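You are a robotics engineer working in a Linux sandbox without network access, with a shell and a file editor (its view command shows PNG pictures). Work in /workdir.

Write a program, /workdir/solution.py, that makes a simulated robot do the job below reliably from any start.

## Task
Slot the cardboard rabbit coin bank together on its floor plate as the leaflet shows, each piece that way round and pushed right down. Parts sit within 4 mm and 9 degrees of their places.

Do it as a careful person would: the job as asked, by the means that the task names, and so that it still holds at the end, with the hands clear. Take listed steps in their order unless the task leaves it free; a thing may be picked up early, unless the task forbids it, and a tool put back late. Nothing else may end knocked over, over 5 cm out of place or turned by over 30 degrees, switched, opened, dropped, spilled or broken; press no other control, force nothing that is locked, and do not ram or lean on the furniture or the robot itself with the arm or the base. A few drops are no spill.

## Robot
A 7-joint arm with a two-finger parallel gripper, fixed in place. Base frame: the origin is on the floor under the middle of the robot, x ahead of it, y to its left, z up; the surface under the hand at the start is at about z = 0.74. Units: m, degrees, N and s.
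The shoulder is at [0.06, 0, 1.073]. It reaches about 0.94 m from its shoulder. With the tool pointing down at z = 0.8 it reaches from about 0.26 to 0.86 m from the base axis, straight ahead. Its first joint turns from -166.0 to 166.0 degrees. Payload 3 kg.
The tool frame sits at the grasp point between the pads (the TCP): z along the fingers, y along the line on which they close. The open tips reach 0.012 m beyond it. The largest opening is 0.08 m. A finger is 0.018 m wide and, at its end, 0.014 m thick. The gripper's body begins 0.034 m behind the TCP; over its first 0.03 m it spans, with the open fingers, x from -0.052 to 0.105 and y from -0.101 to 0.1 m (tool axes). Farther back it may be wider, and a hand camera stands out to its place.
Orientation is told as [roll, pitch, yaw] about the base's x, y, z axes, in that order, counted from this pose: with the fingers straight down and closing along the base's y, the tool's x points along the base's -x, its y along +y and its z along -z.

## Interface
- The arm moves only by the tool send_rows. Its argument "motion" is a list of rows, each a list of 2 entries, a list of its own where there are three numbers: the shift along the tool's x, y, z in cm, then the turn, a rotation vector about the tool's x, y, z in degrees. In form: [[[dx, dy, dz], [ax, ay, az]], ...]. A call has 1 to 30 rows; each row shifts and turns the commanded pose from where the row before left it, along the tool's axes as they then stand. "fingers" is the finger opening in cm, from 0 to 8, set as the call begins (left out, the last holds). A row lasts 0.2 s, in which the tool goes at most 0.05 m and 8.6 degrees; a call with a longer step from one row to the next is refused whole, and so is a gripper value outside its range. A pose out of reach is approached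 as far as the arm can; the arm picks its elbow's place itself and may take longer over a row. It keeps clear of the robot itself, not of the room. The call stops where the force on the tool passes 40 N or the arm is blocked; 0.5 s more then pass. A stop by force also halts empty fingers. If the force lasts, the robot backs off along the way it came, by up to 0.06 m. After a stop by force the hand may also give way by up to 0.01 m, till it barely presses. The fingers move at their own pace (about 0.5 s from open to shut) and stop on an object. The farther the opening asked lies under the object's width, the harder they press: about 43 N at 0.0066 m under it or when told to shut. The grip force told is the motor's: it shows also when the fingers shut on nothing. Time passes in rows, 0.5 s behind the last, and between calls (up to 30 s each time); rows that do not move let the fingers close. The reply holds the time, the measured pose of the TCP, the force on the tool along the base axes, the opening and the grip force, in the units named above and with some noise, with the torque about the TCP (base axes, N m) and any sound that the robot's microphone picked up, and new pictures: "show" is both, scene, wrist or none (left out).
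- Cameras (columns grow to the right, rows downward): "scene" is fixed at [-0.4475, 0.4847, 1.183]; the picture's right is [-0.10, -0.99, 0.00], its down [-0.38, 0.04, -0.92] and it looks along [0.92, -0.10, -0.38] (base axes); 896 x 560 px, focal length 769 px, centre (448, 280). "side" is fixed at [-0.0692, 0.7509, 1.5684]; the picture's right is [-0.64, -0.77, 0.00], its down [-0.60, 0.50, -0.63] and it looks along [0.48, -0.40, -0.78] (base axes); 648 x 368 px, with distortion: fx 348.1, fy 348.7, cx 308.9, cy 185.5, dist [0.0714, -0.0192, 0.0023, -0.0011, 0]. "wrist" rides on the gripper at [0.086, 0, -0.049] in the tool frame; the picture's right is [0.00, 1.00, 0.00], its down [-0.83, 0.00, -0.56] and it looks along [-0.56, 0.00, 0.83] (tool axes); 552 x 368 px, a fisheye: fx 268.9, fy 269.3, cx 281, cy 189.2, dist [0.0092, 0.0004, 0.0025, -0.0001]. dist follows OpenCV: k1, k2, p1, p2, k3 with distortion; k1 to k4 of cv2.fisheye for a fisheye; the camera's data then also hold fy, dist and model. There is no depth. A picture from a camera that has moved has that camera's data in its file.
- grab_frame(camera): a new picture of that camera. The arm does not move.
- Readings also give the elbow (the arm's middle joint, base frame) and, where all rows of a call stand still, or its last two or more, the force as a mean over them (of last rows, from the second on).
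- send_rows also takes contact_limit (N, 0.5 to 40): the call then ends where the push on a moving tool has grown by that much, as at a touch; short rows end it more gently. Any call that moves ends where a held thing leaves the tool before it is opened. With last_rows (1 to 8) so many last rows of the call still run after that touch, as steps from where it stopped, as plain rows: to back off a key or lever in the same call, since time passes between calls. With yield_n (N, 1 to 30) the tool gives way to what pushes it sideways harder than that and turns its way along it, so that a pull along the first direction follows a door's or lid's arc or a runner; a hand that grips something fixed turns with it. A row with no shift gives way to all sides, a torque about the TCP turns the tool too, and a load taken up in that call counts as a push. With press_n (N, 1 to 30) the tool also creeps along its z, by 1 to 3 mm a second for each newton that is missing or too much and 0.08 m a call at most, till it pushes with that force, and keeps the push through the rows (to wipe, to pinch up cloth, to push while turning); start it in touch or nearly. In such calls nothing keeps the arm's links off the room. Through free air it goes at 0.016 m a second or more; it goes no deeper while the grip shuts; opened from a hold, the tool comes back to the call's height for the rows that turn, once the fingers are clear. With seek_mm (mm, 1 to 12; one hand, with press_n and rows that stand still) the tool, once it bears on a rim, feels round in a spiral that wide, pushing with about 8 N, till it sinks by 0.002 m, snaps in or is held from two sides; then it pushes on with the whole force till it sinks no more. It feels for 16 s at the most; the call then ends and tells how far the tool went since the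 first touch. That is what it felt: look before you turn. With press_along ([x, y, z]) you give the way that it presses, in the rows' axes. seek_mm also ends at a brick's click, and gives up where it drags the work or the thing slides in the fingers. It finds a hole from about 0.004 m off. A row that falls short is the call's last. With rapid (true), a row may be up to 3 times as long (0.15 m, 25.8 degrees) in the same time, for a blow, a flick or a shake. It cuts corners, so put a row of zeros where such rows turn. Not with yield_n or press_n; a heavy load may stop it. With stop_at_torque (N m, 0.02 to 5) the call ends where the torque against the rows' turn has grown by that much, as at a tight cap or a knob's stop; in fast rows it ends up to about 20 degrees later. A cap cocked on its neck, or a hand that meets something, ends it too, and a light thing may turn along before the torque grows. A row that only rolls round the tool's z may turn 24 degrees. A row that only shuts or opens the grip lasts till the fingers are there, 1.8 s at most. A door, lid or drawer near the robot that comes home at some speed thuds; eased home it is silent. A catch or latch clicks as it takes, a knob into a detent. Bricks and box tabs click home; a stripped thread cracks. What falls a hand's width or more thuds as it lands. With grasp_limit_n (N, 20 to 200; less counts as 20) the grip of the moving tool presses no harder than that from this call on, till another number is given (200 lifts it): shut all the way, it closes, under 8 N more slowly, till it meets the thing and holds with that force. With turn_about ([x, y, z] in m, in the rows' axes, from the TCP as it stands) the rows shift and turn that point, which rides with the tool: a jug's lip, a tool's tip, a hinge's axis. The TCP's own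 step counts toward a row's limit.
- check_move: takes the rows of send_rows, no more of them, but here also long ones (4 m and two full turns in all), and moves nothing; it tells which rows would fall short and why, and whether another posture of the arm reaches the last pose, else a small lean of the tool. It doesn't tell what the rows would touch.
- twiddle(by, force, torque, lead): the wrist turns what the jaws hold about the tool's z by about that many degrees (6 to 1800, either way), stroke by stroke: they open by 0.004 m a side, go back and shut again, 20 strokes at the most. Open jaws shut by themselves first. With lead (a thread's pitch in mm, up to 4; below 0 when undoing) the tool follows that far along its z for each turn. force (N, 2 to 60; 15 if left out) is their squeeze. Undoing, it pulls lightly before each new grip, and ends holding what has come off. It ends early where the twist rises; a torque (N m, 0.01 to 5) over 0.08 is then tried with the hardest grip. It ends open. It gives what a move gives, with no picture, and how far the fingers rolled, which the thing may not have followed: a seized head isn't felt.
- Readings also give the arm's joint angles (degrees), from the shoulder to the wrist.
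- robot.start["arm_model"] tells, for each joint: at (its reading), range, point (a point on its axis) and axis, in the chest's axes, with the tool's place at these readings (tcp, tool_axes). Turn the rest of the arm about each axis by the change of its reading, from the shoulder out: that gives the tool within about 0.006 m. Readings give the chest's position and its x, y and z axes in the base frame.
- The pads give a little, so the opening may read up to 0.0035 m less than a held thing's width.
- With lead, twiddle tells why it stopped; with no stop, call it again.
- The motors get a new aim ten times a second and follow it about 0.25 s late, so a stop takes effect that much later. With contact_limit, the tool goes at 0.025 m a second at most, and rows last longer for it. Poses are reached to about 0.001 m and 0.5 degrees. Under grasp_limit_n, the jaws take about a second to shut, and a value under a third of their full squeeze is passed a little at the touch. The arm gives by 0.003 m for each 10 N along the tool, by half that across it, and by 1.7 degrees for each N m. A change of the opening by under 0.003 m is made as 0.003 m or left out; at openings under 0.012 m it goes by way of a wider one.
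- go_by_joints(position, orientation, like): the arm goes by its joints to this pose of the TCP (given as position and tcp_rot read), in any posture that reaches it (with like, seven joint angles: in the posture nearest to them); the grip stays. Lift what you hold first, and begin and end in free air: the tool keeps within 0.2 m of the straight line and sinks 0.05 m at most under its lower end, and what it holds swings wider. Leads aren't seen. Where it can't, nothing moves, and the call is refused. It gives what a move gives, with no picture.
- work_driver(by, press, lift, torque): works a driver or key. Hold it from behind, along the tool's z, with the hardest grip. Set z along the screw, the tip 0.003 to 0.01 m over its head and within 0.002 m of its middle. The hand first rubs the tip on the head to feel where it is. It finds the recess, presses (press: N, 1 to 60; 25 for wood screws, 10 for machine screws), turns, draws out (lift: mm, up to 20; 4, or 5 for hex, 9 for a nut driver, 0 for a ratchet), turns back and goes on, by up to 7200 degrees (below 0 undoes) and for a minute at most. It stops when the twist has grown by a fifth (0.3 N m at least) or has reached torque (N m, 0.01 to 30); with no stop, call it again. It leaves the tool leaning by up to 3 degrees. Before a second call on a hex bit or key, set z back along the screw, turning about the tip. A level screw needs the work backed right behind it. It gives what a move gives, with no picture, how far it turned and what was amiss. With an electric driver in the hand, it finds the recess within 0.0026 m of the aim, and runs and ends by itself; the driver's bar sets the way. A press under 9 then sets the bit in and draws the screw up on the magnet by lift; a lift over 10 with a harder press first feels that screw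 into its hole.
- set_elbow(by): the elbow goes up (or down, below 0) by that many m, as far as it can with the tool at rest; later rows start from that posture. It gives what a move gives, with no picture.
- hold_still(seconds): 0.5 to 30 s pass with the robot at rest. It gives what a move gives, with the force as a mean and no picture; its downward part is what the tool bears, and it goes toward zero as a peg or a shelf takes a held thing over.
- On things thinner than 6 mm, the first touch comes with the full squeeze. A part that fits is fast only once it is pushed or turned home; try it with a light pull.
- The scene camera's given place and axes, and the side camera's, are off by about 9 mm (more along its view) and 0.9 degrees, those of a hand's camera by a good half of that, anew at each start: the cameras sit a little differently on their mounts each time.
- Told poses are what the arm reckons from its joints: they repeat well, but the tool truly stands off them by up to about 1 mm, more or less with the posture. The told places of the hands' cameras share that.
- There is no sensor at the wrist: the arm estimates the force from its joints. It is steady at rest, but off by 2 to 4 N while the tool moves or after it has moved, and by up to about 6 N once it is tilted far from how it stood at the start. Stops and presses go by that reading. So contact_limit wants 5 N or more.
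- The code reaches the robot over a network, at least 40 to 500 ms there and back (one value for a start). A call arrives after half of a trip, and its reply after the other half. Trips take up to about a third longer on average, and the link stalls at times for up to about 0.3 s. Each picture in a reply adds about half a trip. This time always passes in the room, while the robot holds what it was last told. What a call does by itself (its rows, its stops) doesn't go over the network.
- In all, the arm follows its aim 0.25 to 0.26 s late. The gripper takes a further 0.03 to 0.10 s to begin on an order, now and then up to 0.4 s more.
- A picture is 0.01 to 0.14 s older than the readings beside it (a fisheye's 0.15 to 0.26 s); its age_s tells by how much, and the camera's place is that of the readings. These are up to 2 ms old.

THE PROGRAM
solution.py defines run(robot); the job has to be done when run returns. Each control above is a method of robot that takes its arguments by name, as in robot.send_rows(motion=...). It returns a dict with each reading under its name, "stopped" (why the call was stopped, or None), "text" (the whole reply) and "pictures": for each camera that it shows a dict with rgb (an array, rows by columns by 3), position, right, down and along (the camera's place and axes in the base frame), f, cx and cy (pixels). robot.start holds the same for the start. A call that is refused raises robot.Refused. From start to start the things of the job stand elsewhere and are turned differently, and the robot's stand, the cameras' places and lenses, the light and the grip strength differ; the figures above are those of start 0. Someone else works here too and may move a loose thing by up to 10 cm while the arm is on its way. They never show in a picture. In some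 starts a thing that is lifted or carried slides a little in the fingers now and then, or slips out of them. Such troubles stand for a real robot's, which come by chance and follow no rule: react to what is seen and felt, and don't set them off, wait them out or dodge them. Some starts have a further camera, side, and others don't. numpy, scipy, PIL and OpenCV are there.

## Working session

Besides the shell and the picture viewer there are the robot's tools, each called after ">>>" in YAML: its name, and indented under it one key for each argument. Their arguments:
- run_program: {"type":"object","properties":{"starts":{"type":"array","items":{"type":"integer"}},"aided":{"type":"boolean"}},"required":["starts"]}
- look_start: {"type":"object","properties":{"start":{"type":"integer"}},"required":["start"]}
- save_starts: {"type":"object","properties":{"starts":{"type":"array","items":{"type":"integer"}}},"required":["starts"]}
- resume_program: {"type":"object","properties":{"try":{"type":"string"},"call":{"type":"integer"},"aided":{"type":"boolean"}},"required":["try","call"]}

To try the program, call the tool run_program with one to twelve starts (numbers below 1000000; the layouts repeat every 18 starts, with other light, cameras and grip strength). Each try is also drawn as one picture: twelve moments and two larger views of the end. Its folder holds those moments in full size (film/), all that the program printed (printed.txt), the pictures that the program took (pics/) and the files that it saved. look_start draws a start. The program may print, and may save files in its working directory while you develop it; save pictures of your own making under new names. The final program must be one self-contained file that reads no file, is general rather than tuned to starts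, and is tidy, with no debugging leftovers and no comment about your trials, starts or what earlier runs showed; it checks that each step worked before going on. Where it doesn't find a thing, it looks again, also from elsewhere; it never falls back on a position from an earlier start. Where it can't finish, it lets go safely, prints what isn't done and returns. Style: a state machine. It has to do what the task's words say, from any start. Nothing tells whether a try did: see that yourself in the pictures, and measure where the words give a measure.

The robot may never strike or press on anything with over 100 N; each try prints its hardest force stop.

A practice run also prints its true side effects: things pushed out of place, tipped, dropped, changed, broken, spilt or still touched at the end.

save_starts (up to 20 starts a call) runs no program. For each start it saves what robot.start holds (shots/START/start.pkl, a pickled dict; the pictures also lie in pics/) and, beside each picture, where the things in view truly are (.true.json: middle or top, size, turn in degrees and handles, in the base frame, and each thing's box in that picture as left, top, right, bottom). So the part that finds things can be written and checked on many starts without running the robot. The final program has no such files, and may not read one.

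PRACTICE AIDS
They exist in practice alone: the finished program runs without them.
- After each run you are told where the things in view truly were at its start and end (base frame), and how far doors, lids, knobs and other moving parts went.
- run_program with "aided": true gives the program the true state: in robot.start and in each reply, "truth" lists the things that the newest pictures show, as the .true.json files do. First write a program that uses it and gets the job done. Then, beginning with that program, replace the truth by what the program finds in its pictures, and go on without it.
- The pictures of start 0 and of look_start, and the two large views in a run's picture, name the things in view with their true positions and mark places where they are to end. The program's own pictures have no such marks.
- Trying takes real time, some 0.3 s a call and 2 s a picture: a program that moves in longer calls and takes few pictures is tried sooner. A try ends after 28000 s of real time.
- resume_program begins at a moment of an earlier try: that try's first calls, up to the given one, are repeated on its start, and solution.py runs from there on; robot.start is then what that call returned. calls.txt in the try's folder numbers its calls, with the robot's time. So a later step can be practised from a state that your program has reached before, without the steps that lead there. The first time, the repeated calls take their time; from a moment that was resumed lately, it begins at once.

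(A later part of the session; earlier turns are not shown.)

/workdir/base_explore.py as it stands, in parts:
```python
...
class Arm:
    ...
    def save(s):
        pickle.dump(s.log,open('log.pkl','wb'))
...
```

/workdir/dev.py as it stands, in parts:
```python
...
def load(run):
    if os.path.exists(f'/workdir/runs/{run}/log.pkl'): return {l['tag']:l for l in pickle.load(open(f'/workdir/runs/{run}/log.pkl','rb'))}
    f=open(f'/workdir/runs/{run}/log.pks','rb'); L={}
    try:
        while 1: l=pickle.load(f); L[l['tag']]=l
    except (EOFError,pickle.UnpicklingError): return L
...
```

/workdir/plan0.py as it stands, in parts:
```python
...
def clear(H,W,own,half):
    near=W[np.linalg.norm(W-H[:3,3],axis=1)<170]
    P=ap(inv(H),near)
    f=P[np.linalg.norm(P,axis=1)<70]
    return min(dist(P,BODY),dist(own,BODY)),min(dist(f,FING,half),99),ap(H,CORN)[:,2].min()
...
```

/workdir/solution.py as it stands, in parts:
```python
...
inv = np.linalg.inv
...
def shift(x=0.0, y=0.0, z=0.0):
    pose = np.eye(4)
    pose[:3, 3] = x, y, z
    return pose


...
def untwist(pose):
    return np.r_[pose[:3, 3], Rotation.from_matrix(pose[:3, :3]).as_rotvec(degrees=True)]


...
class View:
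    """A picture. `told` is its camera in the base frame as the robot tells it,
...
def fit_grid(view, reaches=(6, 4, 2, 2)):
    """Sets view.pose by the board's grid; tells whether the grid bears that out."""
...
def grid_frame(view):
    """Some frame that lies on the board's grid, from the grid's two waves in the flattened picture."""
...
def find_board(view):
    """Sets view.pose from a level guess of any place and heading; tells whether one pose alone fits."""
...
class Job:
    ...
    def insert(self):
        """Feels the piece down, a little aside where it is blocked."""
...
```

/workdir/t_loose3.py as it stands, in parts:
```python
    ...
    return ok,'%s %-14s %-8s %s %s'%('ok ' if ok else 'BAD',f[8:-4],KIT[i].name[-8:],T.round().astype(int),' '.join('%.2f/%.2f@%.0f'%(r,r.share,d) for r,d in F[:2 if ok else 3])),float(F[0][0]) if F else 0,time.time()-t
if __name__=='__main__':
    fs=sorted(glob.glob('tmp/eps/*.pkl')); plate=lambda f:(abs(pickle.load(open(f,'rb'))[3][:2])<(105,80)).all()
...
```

View /workdir/tmp/m457.png

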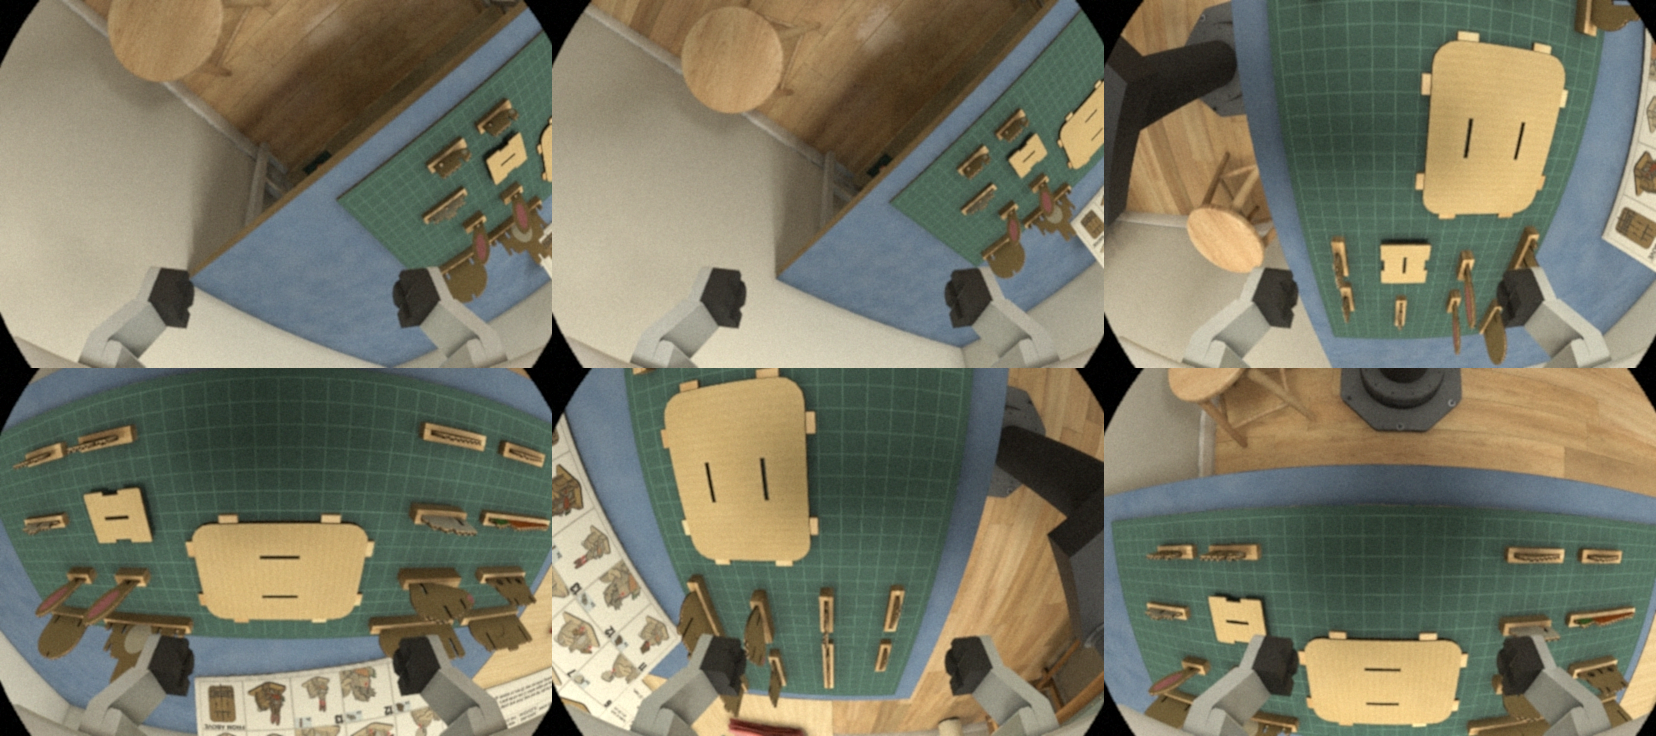

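```bash
cd /workdir; grep -n "^def find_board" -A60 solution.py; grep -n "^class View" -A40 solution.py; sed -n 1491,1545p solution.py
```

```text
473:def find_board(view):
474-    """Sets view.pose from a level guess of any place and heading; tells whether one pose alone fits."""
475-    frame = grid_frame(view)
476-    if frame is None:
477-        return False
478-    view.pose = inv(frame) @ view.pose
479-    if not fit_grid(view, (5, 4, 3, 2, 2)):
480-        return False
481-    x, y = np.meshgrid(np.arange(-500, 500, 5) + 2.5, np.arange(-295, 205, 5) + 2.5)
482-    plate = PLATE.covers(np.stack([x, 0 * x, y], -1) * 1.03)
483-    board = (abs(x) < BOARD_X[1]) & (y > BOARD_Y[0]) & (y < BOARD_Y[1])
484-    evidence = [(0, view.green, np.where(board, 1, -4)), (0, 1 - view.green, -0.3 * board),
485-                (PLATE_TOP, view.green, -9 * plate), (PLATE_TOP, 1 - view.green, 1.3 * plate)]
486-    xs, ys = np.arange(-1000, 1000, 5) + 2.5, np.arange(-795, 705, 5) + 2.5
487-    cells = np.arange(-25, 26) * GRID
488-    on_line = shift(y=GRID_POINTS[-1, 1])
489-    found, options = view.pose, []
490-    for quarter in range(4):
491-        view.pose = on_line @ turn(z=90 * quarter) @ inv(on_line) @ found
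492-        if (view.told @ inv(view.pose))[:2, 1] @ view.told[:2, 3] < 0:
493-            continue
494-        score = sum(cv2.matchTemplate(np.multiply(*view.flatten(image, xs, ys, z)), np.float32(weights), cv2.TM_CCORR)
495-                    for z, image, weights in evidence)[::4, ::4]
496-        for index in np.argsort(-score, axis=None)[:2]:
497-            row, column = np.unravel_index(index, score.shape)
498-            options.append((score[row, column], shift(-cells[column], -cells[row]) @ view.pose))
499-    options.sort(key=lambda option: -option[0])
500-    view.pose = options[0][1]
501-    return fit_grid(view, (3, 2, 2)) and options[0][0] - options[1][0] > 120
502-
503-
504-# ---------------------------------------------------------------- the arm
505-
506-FINGERS_DOWN = turn(y=180)
507-STILL = [[0, 0, 0], [0, 0, 0]]
508-HAND = [((-21, 21), (-102, 102), (-72, -34)), ((-31, 31), (-104, 104), (-112, -72)),
509-        ((-54, -20), (-25, 25), (-92, -46)), ((70, 112), (-18, 18), (-96, -49)),
510-        ((20, 80), (-10, 10), (-112, -72)), ((-48, 48), (-48, 48), (-260, -105))]
511-FINGER = [((-9, 9), (0, 14), (-8, 12)), ((-10, 10), (5, 20), (-16, -8)), ((-11, 11), (8, 27), (-34, -16))]
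512-
513-
514-def finger_boxes(opening):
515-    """Boxes round the fingers, along the tool's axes."""
516-    finger = np.array(FINGER) + np.array([[0], [opening / 2], [0]])
517-    return np.vstack([finger, np.sort(finger * [[1], [-1], [1]])])
518-
519-
520-def hand_boxes(opening):
521-    return np.vstack([HAND, finger_boxes(opening)])
522-
523-
524-def box_corners(boxes):
525-    return np.array([list(product(*box)) for box in boxes])
526-
527-
528-def clearance(tool, opening, points):
529-    """How far the hand stays from the points; below 0 where one lies inside it."""
530-    boxes = hand_boxes(opening)
531-    local = apply(inv(tool), points[norm(points - tool[:3, 3], axis=1) < 270])
532-    out = abs(local[:, None] - boxes.mean(2)) - np.ptp(boxes, axis=2) / 2
533-    return np.min(norm(np.maximum(out, 0), axis=2) + np.minimum(out.max(2), 0), initial=50)
309:class View:
310-    """A picture. `told` is its camera in the base frame as the robot tells it,
311-    `pose` the camera in the board frame as far as that is known."""
312-
313-    def __init__(self, picture, tool, opening, cast=None, told=None):
314-        self.focal = np.array([picture["f"], picture.get("fy", picture["f"])])
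315-        self.centre = np.array([picture["cx"], picture["cy"]])
316-        self.fisheye = picture["dist"] if picture.get("model") == "fisheye" else None
317-        self.told = shift(*1000 * np.array(picture["position"]))
318-        axes = np.array([picture["right"], picture["down"], picture["along"]]).T
319-        self.told[:3, :3] = Rotation.from_matrix(axes).as_matrix()
320-        self.told = self.told if told is None else told
321-        self.pose = None
322-        rgb = picture["rgb"].astype(np.float32) + 4
323-        self.size = np.array(rgb.shape[1::-1])
324-        self.fingers = np.zeros(rgb.shape[:2], np.float32)
325-        for corners in box_corners((finger_boxes if self.fisheye is not None else hand_boxes)(opening) + [-2, 2]):
326-            pixels = self.project(apply(tool, corners), self.told)
327-            cv2.fillConvexPoly(self.fingers, cv2.convexHull(np.int32(pixels)), 1)
328-        self.cast = self.finger_colour(rgb) if cast is None else cast
329-        glare = rgb[..., 0] > 250
330-        rgb /= self.cast
331-        rgb[glare, 0] = np.maximum(rgb[glare, 0], 1.12 * rgb[glare, 2])
332-        self.rgb = cv2.GaussianBlur(rgb, (0, 0), 0.6)
333-        self.grey = np.log(self.rgb).mean(2)
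334-        red, green, blue = cv2.split(np.log(cv2.GaussianBlur(rgb, (0, 0), 1.2)))
335-        self.green = ((green - red > 0.13) & (green - blue > -0.09)).astype(np.float32)
336-        self.board_warmth = np.median(warmth(self.rgb)[self.green > 0]) + 0.1 if self.green.any() else 0.0
337-
338-    def finger_colour(self, rgb):
339-        """The hue that the light and the camera give to the grey fingers."""
340-        colours = cv2.GaussianBlur(rgb, (0, 0), 1.2)[cv2.erode(self.fingers, np.ones((15, 15))) > 0]
341-        colours = colours[colours.sum(1) >= np.median(colours.sum(1))]
342-        return np.median(colours / colours[:, 1:2], axis=0)
343-
344-    def filled(self):
345-        """From 0 where the picture shows the board or the table to 1 where it shows something warm or white."""
346-        pallor = np.log((self.rgb[..., 0] + 6) / (self.rgb[..., 1:].max(2) + 6))
347-        board = np.median(pallor[self.green > 0]) if self.green.any() else -0.3
348-        return np.clip(np.maximum((warmth(self.rgb) - self.board_warmth) / 0.25, 1.9 - 3 * pallor / board), 0, 1)
349-
        self.drawn += (inv(self.board) @ before)[1, 3]

    def draw_nearer(self):
        """Draws the board closer, by the plate's far stops, if its last row is at the arm's full stretch."""
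        self.resume = self.draw_nearer
        for _ in range(3):
            too_far = -apply(inv(self.board), self.arm.points[1])[1] - EASY_REACH
            by = min(too_far, MOST_DRAWN - self.drawn)
            if by > 5:
                self.slide_board(shift(0, PLATE_HALF[1] + 8, 2.5), -by)
        return self.survey

    def survey(self):
        """Finds the pieces from four places over each half of the board, and from others if need be."""
        self.resume = self.survey
        views = []
        for x in (240, 170):
            for side, heading in ((1, 180), (-1, 0)):
                stands = [[((side * (x - 120), y, 250), heading) for y in (70, 40, 10, -20, -50)],
                          [((side * x, y, 300), -90, (side * x, y + 10, 0)) for y in (-60, -100, -140)],
                          [((side * x, y, 230), -90, (side * x, 40, 50)) for y in (-130, -160, -190)],
                          [((side * x, y, 200), -90, (side * x, -110, 20)) for y in (-290, -260, -230)]]
                eyes = [self.reachable([self.eye(*stand) for stand in options]) for options in stands[::side]]
                views += self.look_from([eye for eye in eyes if self.room(eye) > 3], fingers=8)
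            self.fixtures += find_kit(views, [piece for piece in self.missing if piece.kind is not BACK], self.bodies())
            for piece in self.missing:
                if piece.kind is BACK:
                    self.find_back(piece, views)
            if not self.missing:
                break
        for first, second in zip(self.pieces, self.pieces[1:]):
            if first.kind is second.kind and self.distance(first) > self.distance(second):
                first.pose, second.pose = second.pose, first.pose
        self.scene = self.scene_picture(*self.way_to(shift(0, -150, 330) @ upright(-90)))
        register(self.scene, self.bodies())
        self.scene.told = self.board @ self.scene.pose
        return self.choose

    def distance(self, piece):
        return np.inf if piece.pose is None else norm((self.board @ piece.pose)[:2, 3] - self.arm.points[1, :2])

    @property
    def missing(self):
        return [piece for piece in self.pieces if piece.pose is None]

    def find_back(self, piece, views):
        poses = find_loose(views, BACK, self.bodies(), (BOARD_X[0], BOARD_Y[0], 0), (BOARD_X[1], BOARD_Y[1], 40))
        if poses:
            piece.pose = nearest_twin(BACK, poses[0], FLAT)
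            self.fixtures += holder(BACK, piece.pose)

    # ------------------------------------------------------------ one piece

    def choose(self):
        self.piece = next((piece for piece in self.pieces if not piece.seated), None)
```

```bash
cd /workdir; ls runs/042_start457 runs/042_start457/pics | head -40; cat runs/042_start457/pics/002_wrist.json; for s in 448 449 450 451 452 453 454 455 456 457 458 459; do echo "$s: $(cat runs/042_start$s/printed.txt | tr '\n' '|')"; done; sed -n 1,30p solution.py
```

```text
runs/042_start457:
calls.txt
film
film.png
pics
printed.txt
solution.py

runs/042_start457/pics:
000_scene.json
000_scene.png
000_side.json
000_side.png
000_wrist.json
000_wrist.png
001_wrist.json
001_wrist.png
002_wrist.json
002_wrist.png
004_wrist.json
004_wrist.png
005_wrist.json
005_wrist.png
007_wrist.json
007_wrist.png
008_wrist.json
008_wrist.png
011_wrist.json
011_wrist.png
012_wrist.json
012_wrist.png
014_wrist.json
014_wrist.png
015_wrist.json
015_wrist.png
017_wrist.json
017_wrist.png
018_wrist.json
018_wrist.png
020_wrist.json
{"position": [0.38, 0.445, 0.9811], "right": [0.7052, 0.7089, 0.0113], "down": [0.5896, -0.5953, 0.5459], "along": [0.3937, -0.3783, -0.8378], "f": 268.9, "cx": 281.0, "cy": 189.2, "fy": 269.3, "dist": [0.0092, 0.0004, 0.0025, -0.0001], "model": "fisheye", "age_s": 0.216}448: The rabbit is put together.|
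449: carry, back: stopped in row 13: the held thing left the tool; the command|The rabbit is put together.|
450: The rabbit is put together.|
451: The rabbit is put together.|
452: The rabbit is put together.|
453: The rabbit is put together.|
454: The rabbit is put together.|
455: The rabbit is put together.|
456: The rabbit is put together.|
457: calibrate, board: the board is not in sight|The rabbit is put together.|
458: The rabbit is put together.|
459: The rabbit is put together.|
"""Slots the cardboard rabbit coin bank together on its floor plate.

Lengths are in mm and angles in degrees. Poses are 4x4 matrices. The board
frame has its origin on the gridded board under the middle of the floor plate,
x along the board (the rabbit looks toward -x), y away from the robot, z up.
A piece's own frame has its outline in the x-z plane.
"""
from collections import namedtuple
from contextlib import suppress
from copy import copy
from dataclasses import dataclass
from functools import cache
from itertools import islice, product, takewhile

import cv2
import numpy as np
from numpy.lib.stride_tricks import sliding_window_view
from scipy import ndimage
from scipy.spatial import ConvexHull, KDTree
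from scipy.spatial.transform import Rotation

inv = np.linalg.inv
norm = np.linalg.norm


# ---------------------------------------------------------------- poses

def shift(x=0.0, y=0.0, z=0.0):
    pose = np.eye(4)
    pose[:3, 3] = x, y, z
```

```bash
cd /workdir; grep -n "MOST_DRAWN\|EASY_REACH" solution.py | head; grep -n "def picture" -A14 solution.py; grep -n "start_view *=" -B3 -A6 solution.py; sed -n '/^def run/,$p' solution.py; sed -n 1880,1922p solution.py
```

```text
1257:EASY_REACH, MOST_DRAWN = 645, 43
1497:            too_far = -apply(inv(self.board), self.arm.points[1])[1] - EASY_REACH
1498:            by = min(too_far, MOST_DRAWN - self.drawn)
1371:    def picture(self, *legs, **options):
1372-        self.go(*legs, show="wrist", **options)
1373-        view = View(self.arm.reading["pictures"]["wrist"], self.arm.pose, self.arm.opening, self.start_view.cast)
1374-        view.pose = inv(self.board) @ view.told @ self.mount
1375-        return view
1376-
1377-    def scene_picture(self, *legs):
1378-        self.go(*legs, show="scene")
1379-        told = self.scene.told if self.scene else None
1380-        view = View(self.arm.reading["pictures"]["scene"], self.arm.pose, self.arm.opening, 1, told)
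1381-        view.pose = inv(self.board) @ view.told
1382-        return view
1383-
1384-    def look(self, *legs, **options):
1385-        """Moves, takes a picture and sets the board's place by it; a change has to show twice."""
1284-    def __init__(self, robot):
1285-        self.arm = Arm(robot)
1286-        self.pieces, self.fixtures = leaflet(), list(STOPS)
1287:        self.start_view = View(robot.start["pictures"]["wrist"], self.arm.pose, self.arm.opening)
1288-        self.camera = inv(self.arm.pose) @ self.start_view.told
1289-        self.mount = np.eye(4)
1290-        self.board = self.scene = self.piece = self.grip = self.hold = self.held = self.aside = None
1291-        self.spots, self.hints, self.finds, self.taken = [], [], [], FLAT
1292-        self.drawn = self.felt = 0.0
1293-        self.blocked = self.lost = False
def run(robot):
    Job(robot).run()
        views = self.look_from(eyes[::max(round(len(eyes) / 5), 1)], fingers=8)
        box = (x - 140, y - 140, 0), (x + 140, y + 140, 210)
        self.finds = find_loose(views, piece.kind, self.bodies(piece), *box, self.hints, least=0.3)
        return self.examine

    def examine(self):
        """Takes a close look at the likeliest find."""
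        piece, kind = self.piece, self.piece.kind
        if not self.finds:
            return self.search
        piece.pose = nearest_twin(kind, self.finds.pop(0), self.hints[0])
        views = self.look_from(self.eyes_on(piece, 3))
        spread = FREE if levelled(kind, piece.pose) is None else LYING
        pose, share = fit_outline(views, kind, piece.pose, spread, self.bodies(piece))
        home = self.at_home(nearest_twin(kind, pose, piece.seat))
        if share < (0.35 if home else 0.45):
            piece.pose = self.hints[0]
            return self.examine
        piece.pose = pose
        return self.verify if home else self.plan

    # ------------------------------------------------------------ the end

    def push_back(self):
        """Puts the board back where it was."""
        self.resume = self.leave if self.piece else self.review
        for _ in range(4):
            if self.drawn > 2.5:
                self.slide_board(shift(0, BOARD_Y[0], -3) @ turn(x=5), self.drawn)
        return self.resume

    def leave(self):
        """Puts down what the hand still holds and takes the hand clear."""
        if self.holding:
            low = shift(0, -140, 14) @ shift(*-self.aim[:3, 3]) @ self.aim
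            self.feel(*self.way_to(raised(low, 130)))
            self.feel((low, 5), contact_limit=8)
            self.feel(fingers=wide(self.grip) / 10)
        self.feel((raised(self.aim, 330), FAST))


def run(robot):
    Job(robot).run()
```

```bash
cd /workdir; cat > tmp/t457.py <<'E'
import sys, json, numpy as np
sys.path.insert(0,'/workdir')
from PIL import Image
import solution as S
def pic(n):
    d=json.load(open(f'runs/042_start457/pics/{n}_wrist.json'))
    d['rgb']=np.array(Image.open(f'runs/042_start457/pics/{n}_wrist.png').convert('RGB'))
    return d
def told(d):
    t=S.shift(*1000*np.array(d['position'])); t[:3,:3]=np.array([d['right'],d['down'],d['along']]).T; return t
d0=pic('000')
cam=S.shift(86,0,-49); cam[:3,:3]=np.array([[0,1,0],[-.83,0,-.56],[-.56,0,.83]]).T
v0=S.View(d0,told(d0)@S.inv(cam),80)
board=S.shift(z=S.BOARD_HEIGHT)
got=False
for n in ['000','001','002','004','005','007','008','011','012','014','015','017','018']:
    d=pic(n); v=S.View(d,told(d)@S.inv(cam),80,v0.cast)
    v.pose=S.inv(board)@v.told
    fr=S.grid_frame(v)
    ok=S.find_board(v)
    b=v.told@S.inv(v.pose)
    print(n,'frame',fr is not None,'ok',ok,np.round(b[:3,3],1),'green',round(float(v.green.mean()),2))
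    if ok and not got: board=b; got=True
E
python tmp/t457.py; cmp solution.py tmp/solution_042.py && echo same
```

```text
000 frame True ok False [511.  456.8 756.7] green 0.1
001 frame True ok True [511.9 458.9 755.8] green 0.09
002 frame True ok True [519.6 456.2 748.8] green 0.3
004 frame True ok True [508.9 450.7 746.8] green 0.44
005 frame True ok True [514.3 440.  745.4] green 0.28
007 frame True ok True [509.8 450.6 748.2] green 0.34
008 frame True ok False [502.9 444.7 759. ] green 0.16
011 frame True ok True [506.2 452.5 745.4] green 0.19
012 frame True ok True [519.4 456.5 748.8] green 0.29
014 frame True ok True [508.5 450.9 747. ] green 0.43
015 frame True ok True [514.5 440.2 745.7] green 0.27
017 frame True ok True [509.8 450.9 748.3] green 0.33
018 frame True ok False [504.8 446.  755.4] green 0.16
same
```

```bash
cd /workdir; python -c "
from PIL import Image
fs=['008_wrist','018_wrist','011_wrist']
W=Image.new('RGB',(552*3,368))
for i,f in enumerate(fs):
    W.paste(Image.open('runs/042_start457/pics/'+f+'.png').convert('RGB'),((i%3)*552,(i//3)*368))
W.save('tmp/m457b.png')
"; ls runs/042_start457/pics | sed -n 40,60p; sed -n 1294,1370p solution.py; sed -n 405,472p solution.py; nproc
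```

```text
025_wrist.png
027_wrist.json
027_wrist.png
028_wrist.json
028_wrist.png
029_wrist.json
029_wrist.png
031_scene.json
031_scene.png
035_wrist.json
035_wrist.png
036_wrist.json
036_wrist.png
040_wrist.json
040_wrist.png
041_wrist.json
041_wrist.png
048_wrist.json
048_wrist.png
049_wrist.json
049_wrist.png
        self.setbacks = self.grasps = self.drags = self.measures = 0
        self.resume = self.locate

    def run(self):
        state = self.locate
        while state != self.leave:
            try:
                state = state()
            except (Surprise, ValueError, self.arm.robot.Refused) as surprise:
                print(f"{state.__name__}, {self.piece.name if self.piece else 'board'}: {str(surprise)[:60]}")
                self.setbacks += 1
                state = self.recover if self.setbacks <= MOST_SETBACKS else self.leave
        self.leave()
        undone = [piece.name for piece in self.pieces if not piece.seated]
        print("Not done: " + ", ".join(undone) if undone else "The rabbit is put together.")

    # ------------------------------------------------------------ moving

    @property
    def here(self):
        return inv(self.board) @ self.arm.pose

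    @property
    def aim(self):
        return inv(self.board) @ self.arm.aim

    @property
    def holding(self):
        if self.hold is None:
            return False
        least, most = (-3.6, 1.5) if self.grip.span == CARD else (-7, 4)
        return least < self.arm.opening - self.grip.span < most

    def bodies(self, but=None):
        return self.fixtures + [(piece.kind, piece.pose) for piece in self.pieces
                                if piece.pose is not None and piece is not but]

    def room(self, *tools):
        return min(self.arm.posture(self.board @ tool)[1] for tool in tools)

    def reachable(self, tools):
        return max(tools, key=lambda tool: min(self.room(tool), 8))

    def feel(self, *legs, **options):
        """A move that may end early; tells why it did."""
        return self.arm.move(*[(self.board @ pose, step) for pose, step in legs], **options)

    def go(self, *legs, **options):
        why = self.feel(*legs, **options)
        if why:
            raise Surprise(why)

    def clear_height(self, start, goal):
        """How high the tool has to be to pass over all that stands near its way."""
        way = np.linspace(start[:2, 3], goal[:2, 3], 12)
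        top = 115 if any(piece.pose is None for piece in self.pieces) else 40
        for slab, pose in self.bodies(self.piece if self.hold is not None else None):
            rim = apply(pose, slab.rim)
            if norm(rim[::8, None, :2] - way, axis=2).min() < 140:
                top = max(top, rim[:, 2].max())
        hanging = max(tool[2, 3] - lowest(tool, self.arm.opening) for tool in (start, goal))
        if self.hold is not None:
            hanging = max(hanging, *(tool[2, 3] - apply(tool @ self.hold, self.piece.kind.rim)[:, 2].min() + 12
                                     for tool in (start, goal)))
        return top + hanging + 22

    def way_to(self, goal):
        height = self.clear_height(self.aim, goal)
        return [(raised(self.aim, height), FAST), (raised(goal, height), FAST), (goal, 30)]

    def mind_elbow(self):
        if abs(self.arm.reading["joint angles"][2]) > 40:
            self.feel((raised(self.aim, self.clear_height(self.aim, self.aim) + 50), FAST))
            self.arm.unwind()

    # ------------------------------------------------------------ looking



def peak(profiles, offsets):
    """Place and height of each profile's highest peak; no height at a profile's end."""
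    top = profiles.argmax(1)
    inner = np.clip(top, 1, len(offsets) - 2)
    low, mid, high = (profiles[np.arange(len(top)), inner + k] for k in (-1, 0, 1))
    part = 0.5 * (low - high) / np.minimum(low - 2 * mid + high, -1e-6)
    return offsets[inner] + np.clip(part, -1, 1) * (offsets[1] - offsets[0]), mid * (top == inner)


def find_grid_lines(view, reach):
    """Grid points on bare board, the pixels where their lines are seen, and the lines' normals."""
    pixels = view.project(GRID_POINTS)
    along = view.project(GRID_POINTS + GRID_ALONG) - pixels
    normal = unit(along[:, ::-1] * (-1, 1))
    across = abs(((view.project(GRID_POINTS + GRID_ALONG[:, [1, 0, 2]]) - pixels) * normal).sum(1))
    keep = view.shows(pixels) & (across * GRID > 8) & (norm(along, axis=1) * GRID > 6)
    keep &= sample(cv2.erode(view.green, np.ones((7, 7))), pixels) > 0.9
    pixels, along, normal = pixels[keep], along[keep], normal[keep]
    offsets = np.arange(-reach - 2.5, reach + 2.51, 0.5)
    across = pixels[:, None] + normal[:, None] * offsets[:, None]
    profiles = np.mean([sample(view.grey, across + k * along[:, None]) for k in range(-3, 4)], 0)
    ridge = profiles[:, 5:-5] - (profiles[:, :-10] + profiles[:, 10:]) / 2
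    offset, height = peak(ridge, offsets[5:-5])
    seen = height > 0.03
    return GRID_POINTS[keep][seen], (pixels + normal * offset[:, None])[seen], normal[seen], keep.sum()


def fit_grid(view, reaches=(6, 4, 2, 2)):
    """Sets view.pose by the board's grid; tells whether the grid bears that out."""
    start = view.pose
    for reach in reaches:
        points, pixels, normals, tried = find_grid_lines(view, reach)
        if len(points) < 40:
            return False

        def misfit(six):
            return ((view.project(points, start @ twist(six)) - pixels) * normals).sum(1)

        six = solve(misfit, untwist(inv(start) @ view.pose), (20, 20, 20, 3, 3, 3), reach / 5)
        view.pose = start @ twist(six)
    good = (abs(misfit(six)) < 0.5).sum()
    return good >= max(40, 0.6 * tried)


def grid_frame(view):
    """Some frame that lies on the board's grid, from the grid's two waves in the flattened picture."""
    steps = np.arange(-512, 512, 2.0)
    xs, ys = view.pose[0, 3] + steps, view.pose[1, 3] + steps
    ridge = view.grey - cv2.GaussianBlur(view.grey, (0, 0), 2.5)
    bare, shown = view.flatten(cv2.erode(view.green, np.ones((9, 9))), xs, ys)
    weight = bare * shown / (1 + (steps[None] ** 2 + steps[:, None] ** 2) / 250 ** 2) ** 2
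    if weight.sum() < 300:
        return None
    lines = view.flatten(ridge, xs, ys)[0] * weight
    power = np.fft.fftshift(abs(np.fft.fft2(lines, (2048, 2048)))).astype(np.float32)
    angle, rate = np.meshgrid(np.radians(np.arange(0, 90, 0.25)), np.linspace(0.9, 1.1, 41) / GRID)
    waves = [rate[..., None] * np.stack([np.cos(angle + a), np.sin(angle + a)], -1) for a in (0, np.pi / 2)]
    best = np.prod([sample(power, 1024 + 4096 * wave) for wave in waves], 0).argmax()
    places = np.stack(np.meshgrid(xs, ys), -1)
    origin = (places * weight[..., None]).sum((0, 1)) / weight.sum()
    for wave in (wave.reshape(-1, 2)[best] for wave in waves):
        phase = np.angle((lines * np.exp(2j * np.pi * (places - origin) @ wave)).sum())
        origin = origin + phase / (2 * np.pi) * wave / (wave @ wave)
    return shift(*origin) @ turn(z=np.degrees(angle.flat[best])) @ shift(y=-GRID_POINTS[-1, 1] % GRID - GRID)


2
```

View /workdir/tmp/m457b.png

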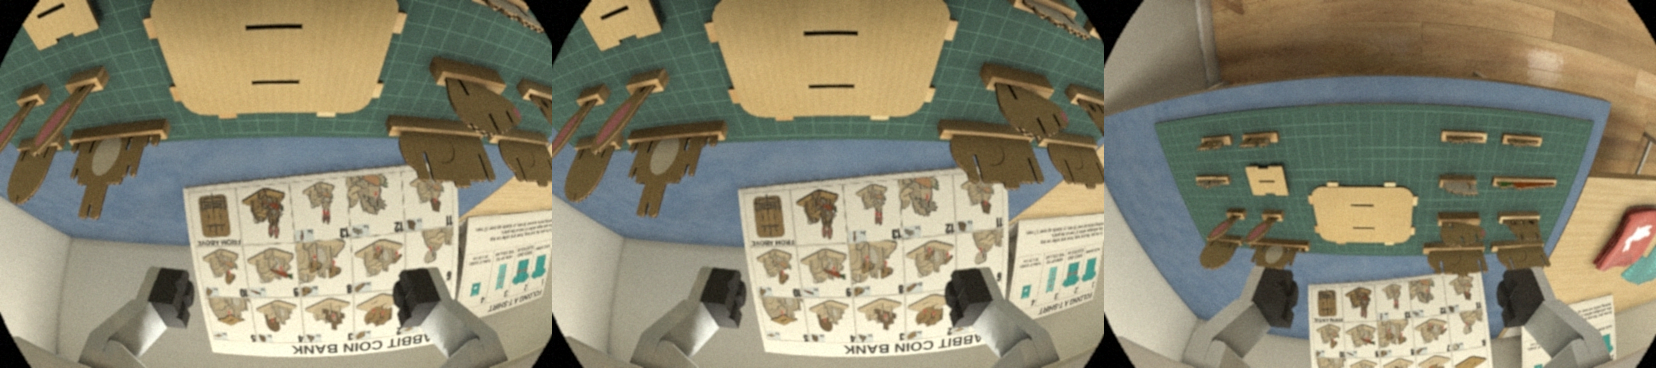

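```bash
cd /workdir; cat > tmp/tcal.py <<'E'
import sys, json, glob, os, re, numpy as np
sys.path.insert(0,'/workdir')
from PIL import Image
src=open('solution.py').read()
src=src.replace("    return good >= max(40, 0.6 * tried)","    LOG.append(('g',int(good),int(tried)))\n    return good >= max(40, 0.6 * tried)")
src=src.replace("    view.pose = options[0][1]\n","    view.pose = options[0][1]\n    LOG.append(('m',int(options[0][0]-options[1][0])))\n")
import types
S=types.ModuleType('S'); sys.modules['S']=S; S.LOG=[]; exec(src,S.__dict__)
def told(d):
    t=S.shift(*1000*np.array(d['position'])); t[:3,:3]=np.array([d['right'],d['down'],d['along']]).T; return t
cam=S.shift(86,0,-49); cam[:3,:3]=np.array([[0,1,0],[-.83,0,-.56],[-.56,0,.83]]).T
def one(run):
    fs=sorted(glob.glob(run+'/pics/*_wrist.json'))[:8]
    def pic(f):
        d=json.load(open(f)); d['rgb']=np.array(Image.open(f[:-4]+'png').convert('RGB')); return d
    d0=pic(fs[0]); v0=S.View(d0,told(d0)@S.inv(cam),80)
    board=S.shift(z=S.BOARD_HEIGHT); got=False; out=[]
    for f in fs:
        d=pic(f); v=S.View(d,told(d)@S.inv(cam),80,v0.cast); v.pose=S.inv(board)@v.told
        S.LOG.clear(); ok=S.find_board(v)
        if got: out.append((ok,list(S.LOG)))
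        if ok and not got: board=v.told@S.inv(v.pose); got=True
        if len(out)==5: break
    return run,out
if __name__=='__main__':
    from multiprocessing import Pool
    runs=sorted(glob.glob('runs/042_*')+glob.glob('runs/040_*')+glob.glob('runs/039_*'))
    with Pool(2) as p:
        for run,out in p.imap(one,runs):
            print(run[5:], [int(o) for o,_ in out], out[3][1], out[4][1] if len(out)>4 else None,flush=True)
E
time OMP_NUM_THREADS=1 python tmp/tcal.py
```

```text
039_start424 [1, 1, 1, 1, 1] [('g', 827, 852), ('m', 875), ('g', 949, 961)] [('g', 314, 323), ('m', 616), ('g', 314, 323)]
039_start425 [1, 1, 1, 1, 1] [('g', 824, 856), ('m', 871), ('g', 945, 962)] [('g', 307, 327), ('m', 631), ('g', 307, 327)]
039_start426 [1, 1, 1, 1, 1] [('g', 820, 845), ('m', 880), ('g', 954, 971)] [('g', 326, 347), ('m', 627), ('g', 326, 347)]
039_start427 [1, 1, 1, 1, 1] [('g', 397, 418), ('m', 889), ('g', 937, 951)] [('g', 321, 323), ('m', 613), ('g', 321, 323)]
039_start428 [1, 1, 1, 1, 1] [('g', 813, 843), ('m', 865), ('g', 936, 945)] [('g', 166, 175), ('m', 632), ('g', 322, 330)]
039_start429 [1, 1, 1, 1, 1] [('g', 780, 862), ('m', 891), ('g', 890, 970)] [('g', 305, 329), ('m', 616), ('g', 305, 329)]
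039_start430 [1, 1, 1, 1, 1] [('g', 810, 858), ('m', 860), ('g', 927, 962)] [('g', 304, 331), ('m', 621), ('g', 304, 331)]
039_start431 [1, 1, 1, 1, 1] [('g', 808, 835), ('m', 874), ('g', 938, 949)] [('g', 321, 335), ('m', 632), ('g', 320, 335)]
039_start432 [1, 1, 1, 1, 1] [('g', 796, 837), ('m', 905), ('g', 920, 960)] [('g', 372, 391), ('m', 645), ('g', 413, 458)]
039_start433 [1, 1, 1, 1, 1] [('g', 817, 850), ('m', 832), ('g', 949, 963)] [('g', 161, 180), ('m', 629), ('g', 321, 344)]
039_start434 [1, 1, 1, 1, 1] [('g', 808, 842), ('m', 856), ('g', 929, 948)] [('g', 295, 324), ('m', 621), ('g', 295, 324)]
039_start435 [1, 1, 1, 1, 1] [('g', 823, 858), ('m', 845), ('g', 950, 959)] [('g', 394, 405), ('m', 661), ('g', 436, 452)]
040_start436 [1, 1, 1, 1, 1] [('g', 376, 402), ('m', 908), ('g', 966, 978)] [('g', 308, 322), ('m', 619), ('g', 308, 322)]
040_start437 [1, 1, 1, 1, 1] [('g', 816, 846), ('m', 835), ('g', 937, 949)] [('g', 326, 340), ('m', 640), ('g', 326, 340)]
040_start438 [1, 1, 1, 1, 1] [('g', 812, 851), ('m', 858), ('g', 945, 963)] [('g', 294, 324), ('m', 631), ('g', 294, 324)]
040_start439 [1, 1, 1, 1, 1] [('g', 374, 406), ('m', 898), ('g', 927, 944)] [('g', 322, 323), ('m', 615), ('g', 322, 323)]
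040_start440 [1, 1, 1, 1, 1] [('g', 840, 870), ('m', 833), ('g', 964, 971)] [('g', 323, 323), ('m', 622), ('g', 323, 323)]
040_start441 [1, 1, 1, 1, 1] [('g', 830, 861), ('m', 868), ('g', 955, 971)] [('g', 313, 324), ('m', 617), ('g', 313, 324)]
040_start442 [1, 1, 1, 1, 1] [('g', 824, 852), ('m', 873), ('g', 968, 975)] [('g', 178, 179), ('m', 636), ('g', 336, 344)]
040_start443 [1, 1, 1, 1, 1] [('g', 825, 862), ('m', 900), ('g', 952, 968)] [('g', 309, 325), ('m', 625), ('g', 309, 325)]
040_start444 [1, 1, 1, 1, 1] [('g', 840, 869), ('m', 879), ('g', 969, 979)] [('g', 313, 323), ('m', 627), ('g', 312, 322)]
040_start445 [1, 1, 1, 1, 1] [('g', 829, 841), ('m', 868), ('g', 961, 969)] [('g', 327, 345), ('m', 636), ('g', 327, 345)]
040_start446 [1, 1, 1, 1, 1] [('g', 800, 842), ('m', 894), ('g', 923, 958)] [('g', 312, 332), ('m', 623), ('g', 312, 332)]
040_start447 [1, 1, 1, 1, 1] [('g', 822, 868), ('m', 895), ('g', 952, 977)] [('g', 333, 342), ('m', 631), ('g', 333, 342)]
042_start448 [1, 1, 1, 1, 1] [('g', 783, 813), ('m', 795), ('g', 911, 935)] [('g', 326, 358), ('m', 625), ('g', 326, 358)]
042_start449 [1, 1, 1, 1, 1] [('g', 821, 845), ('m', 847), ('g', 956, 966)] [('g', 325, 334), ('m', 635), ('g', 325, 334)]
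042_start450 [1, 1, 1, 1, 1] [('g', 820, 852), ('m', 873), ('g', 952, 966)] [('g', 312, 331), ('m', 626), ('g', 312, 331)]
042_start451 [1, 1, 1, 1, 1] [('g', 793, 845), ('m', 848), ('g', 924, 955)] [('g', 298, 332), ('m', 635), ('g', 298, 332)]
042_start452 [1, 1, 1, 1, 1] [('g', 822, 857), ('m', 899), ('g', 945, 965)] [('g', 293, 323), ('m', 622), ('g', 293, 323)]
042_start453 [1, 1, 1, 1, 1] [('g', 767, 831), ('m', 859), ('g', 872, 935)] [('g', 353, 374), ('m', 638), ('g', 384, 419)]
042_start454 [1, 1, 1, 1, 1] [('g', 798, 831), ('m', 867), ('g', 924, 945)] [('g', 310, 326), ('m', 623), ('g', 310, 326)]
042_start455 [1, 1, 1, 1, 1] [('g', 779, 826), ('m', 777), ('g', 904, 946)] [('g', 303, 328), ('m', 644), ('g', 303, 328)]
042_start456 [1, 1, 1, 1, 1] [('g', 813, 848), ('m', 845), ('g', 943, 961)] [('g', 326, 337), ('m', 656), ('g', 326, 337)]
042_start457 [1, 1, 1, 1, 0] [('g', 368, 410), ('m', 887), ('g', 894, 979)] [('g', 85, 288)]
042_start458 [1, 1, 1, 1, 1] [('g', 807, 842), ('m', 890), ('g', 938, 956)] [('g', 316, 336), ('m', 631), ('g', 316, 336)]
042_start459 [1, 1, 1, 1, 1] [('g', 820, 847), ('m', 897), ('g', 947, 957)] [('g', 321, 327), ('m', 614), ('g', 321, 327)]
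real	0m53.724s
user	1m38.324s
sys	0m5.574s
```

```bash
cd /workdir; grep -n "MOST_SETBACKS\|setbacks" solution.py; cat > tmp/t457b.py <<'E'
import sys; sys.path.insert(0,'/workdir/tmp'); sys.path.insert(0,'/workdir')
from tcal import *
run='runs/042_start457'
def pic(n):
    d=json.load(open(f'{run}/pics/{n}_wrist.json')); d['rgb']=np.array(Image.open(f'{run}/pics/{n}_wrist.png').convert('RGB')); return d
d0=pic('000'); v0=S.View(d0,told(d0)@S.inv(cam),80)
def view(n,board):
    d=pic(n); v=S.View(d,told(d)@S.inv(cam),80,v0.cast); v.pose=S.inv(board)@v.told; return v
v=view('001',S.shift(z=S.BOARD_HEIGHT)); S.find_board(v); board=v.told@S.inv(v.pose)
print('prior',np.round(board[:3,3],1), np.round(S.untwist(S.inv(S.shift(*board[:3,3]))@board)[3:],2))
v=view('004',board); S.find_board(v); b4=v.told@S.inv(v.pose)
print('004',np.round(S.untwist(S.inv(board)@b4),2))
for name,b in (('001',board),('004',b4)):
  for n in ('008','018'):
    v=view(n,b); v.pose=S.inv(S.grid_frame(v))@v.pose; S.LOG.clear()
    for k in range(3): S.fit_grid(v,(5,4,3,2,2))
    print(name,n,S.LOG)
E
python tmp/t457b.py; sed -n '/def recover/,/def search/p' solution.py | head -50
```

```text
1259:MOST_SETBACKS, MOST_GRASPS, MOST_DRAGS, MOST_MEASURES = 14, 20, 8, 3
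1294:        self.setbacks = self.grasps = self.drags = self.measures = 0
1304:                self.setbacks += 1
1305:                state = self.recover if self.setbacks <= MOST_SETBACKS else self.leave
1442:        if not self.setbacks:
1459:        spot = shift(0, -100, 175 + 15 * self.setbacks)
1546:        self.setbacks = self.grasps = self.drags = 0
1806:    # ------------------------------------------------------------ setbacks
prior [511.9 458.9 755.8] [  0.87   0.49 -44.82]
004 [ 3.77 -8.04 -8.91 -0.72  0.28  0.03]
001 008 [('g', 85, 288), ('g', 85, 281), ('g', 79, 283)]
001 018 [('g', 112, 301), ('g', 301, 329), ('g', 301, 329)]
004 008 [('g', 292, 318), ('g', 292, 318), ('g', 292, 318)]
004 018 [('g', 301, 329), ('g', 301, 329), ('g', 301, 329)]
    def recover(self):
        """Gets the hand clear and finds the board anew."""
        piece = self.piece
        if self.hold is not None and not self.holding:
            piece.pose, self.hold = self.here @ self.hold, None
        self.arm.aim = self.arm.pose
        if self.hold is None and self.arm.opening < 15:
            self.go(fingers=1.5)
        self.feel((shift(z=25 + (piece.kind.entry if self.holding else 10)) @ self.aim, SLOW))
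        self.mind_elbow()
        if self.resume == self.locate:
            return self.locate
        self.find_again()
        if not self.holding:
            return self.resume
        world = cloud(self.bodies(piece))
        places = (self.free_place(self.grip, stance, world) for stance in regrips(piece).stances_for(self.grip))
        self.aside = next((place for place in places if place is not None), None)
        return self.carry if self.aside is None else self.stand_aside

    def stand_aside(self):
        """Leaves the piece on the board, where it can be seen and gripped anew."""
        self.carry_to(shift(z=35) @ self.aside)
        self.feel((shift(z=-2) @ self.aside @ inv(self.hold), CREEP), contact_limit=6)
        self.let_go(self.aside, self.aim @ shift(z=-45), wide(self.grip))
        return self.miss

    def drag(self):
        """Draws a piece that no grip can take toward the open board, under the shut fingertips."""
        piece = self.piece
        self.drags += 1
        world = cloud(self.bodies(piece))
        in_reach = (touch for touch in touches(piece.kind, piece.pose, world[::2]) if self.room(touch) > 3)
        options = product(ways_out(piece.kind, piece.pose, world)[:15], islice(in_reach, 20))
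        way, touch = next((option for option in options if self.passes(world, *option)), (None, None))
        if touch is None:
            raise Surprise("no finger gets at it")
        self.look(*self.way_to(touch @ shift(z=-40)), fingers=0)
        self.feel((touch @ shift(z=-10), 5), (shift(z=-12) @ touch, CREEP), contact_limit=6)
        pressed = shift(z=-1.5) @ self.here
        self.feel((pressed, CREEP), (shift(*way) @ pressed, 4), contact_limit=14)
        piece.pose = shift(*(self.here - pressed)[:3, 3]) @ piece.pose
        self.go((self.aim @ shift(z=-40), SLOW))
        return self.miss

    def passes(self, world, way, touch):
        """Whether the shut hand can come to a touch, go a way from there and draw back at its end."""
        tools = [shift(*part * way) @ touch @ shift(z=-back)
                 for part, back in ((0.3, 0), (1, 0), (0.6, 0), (0, 20), (0, 40), (1, 40))]
        return all(clearance(tool, 0, world) > 0.5 for tool in tools) and self.room(*tools[1::3]) > 1
```

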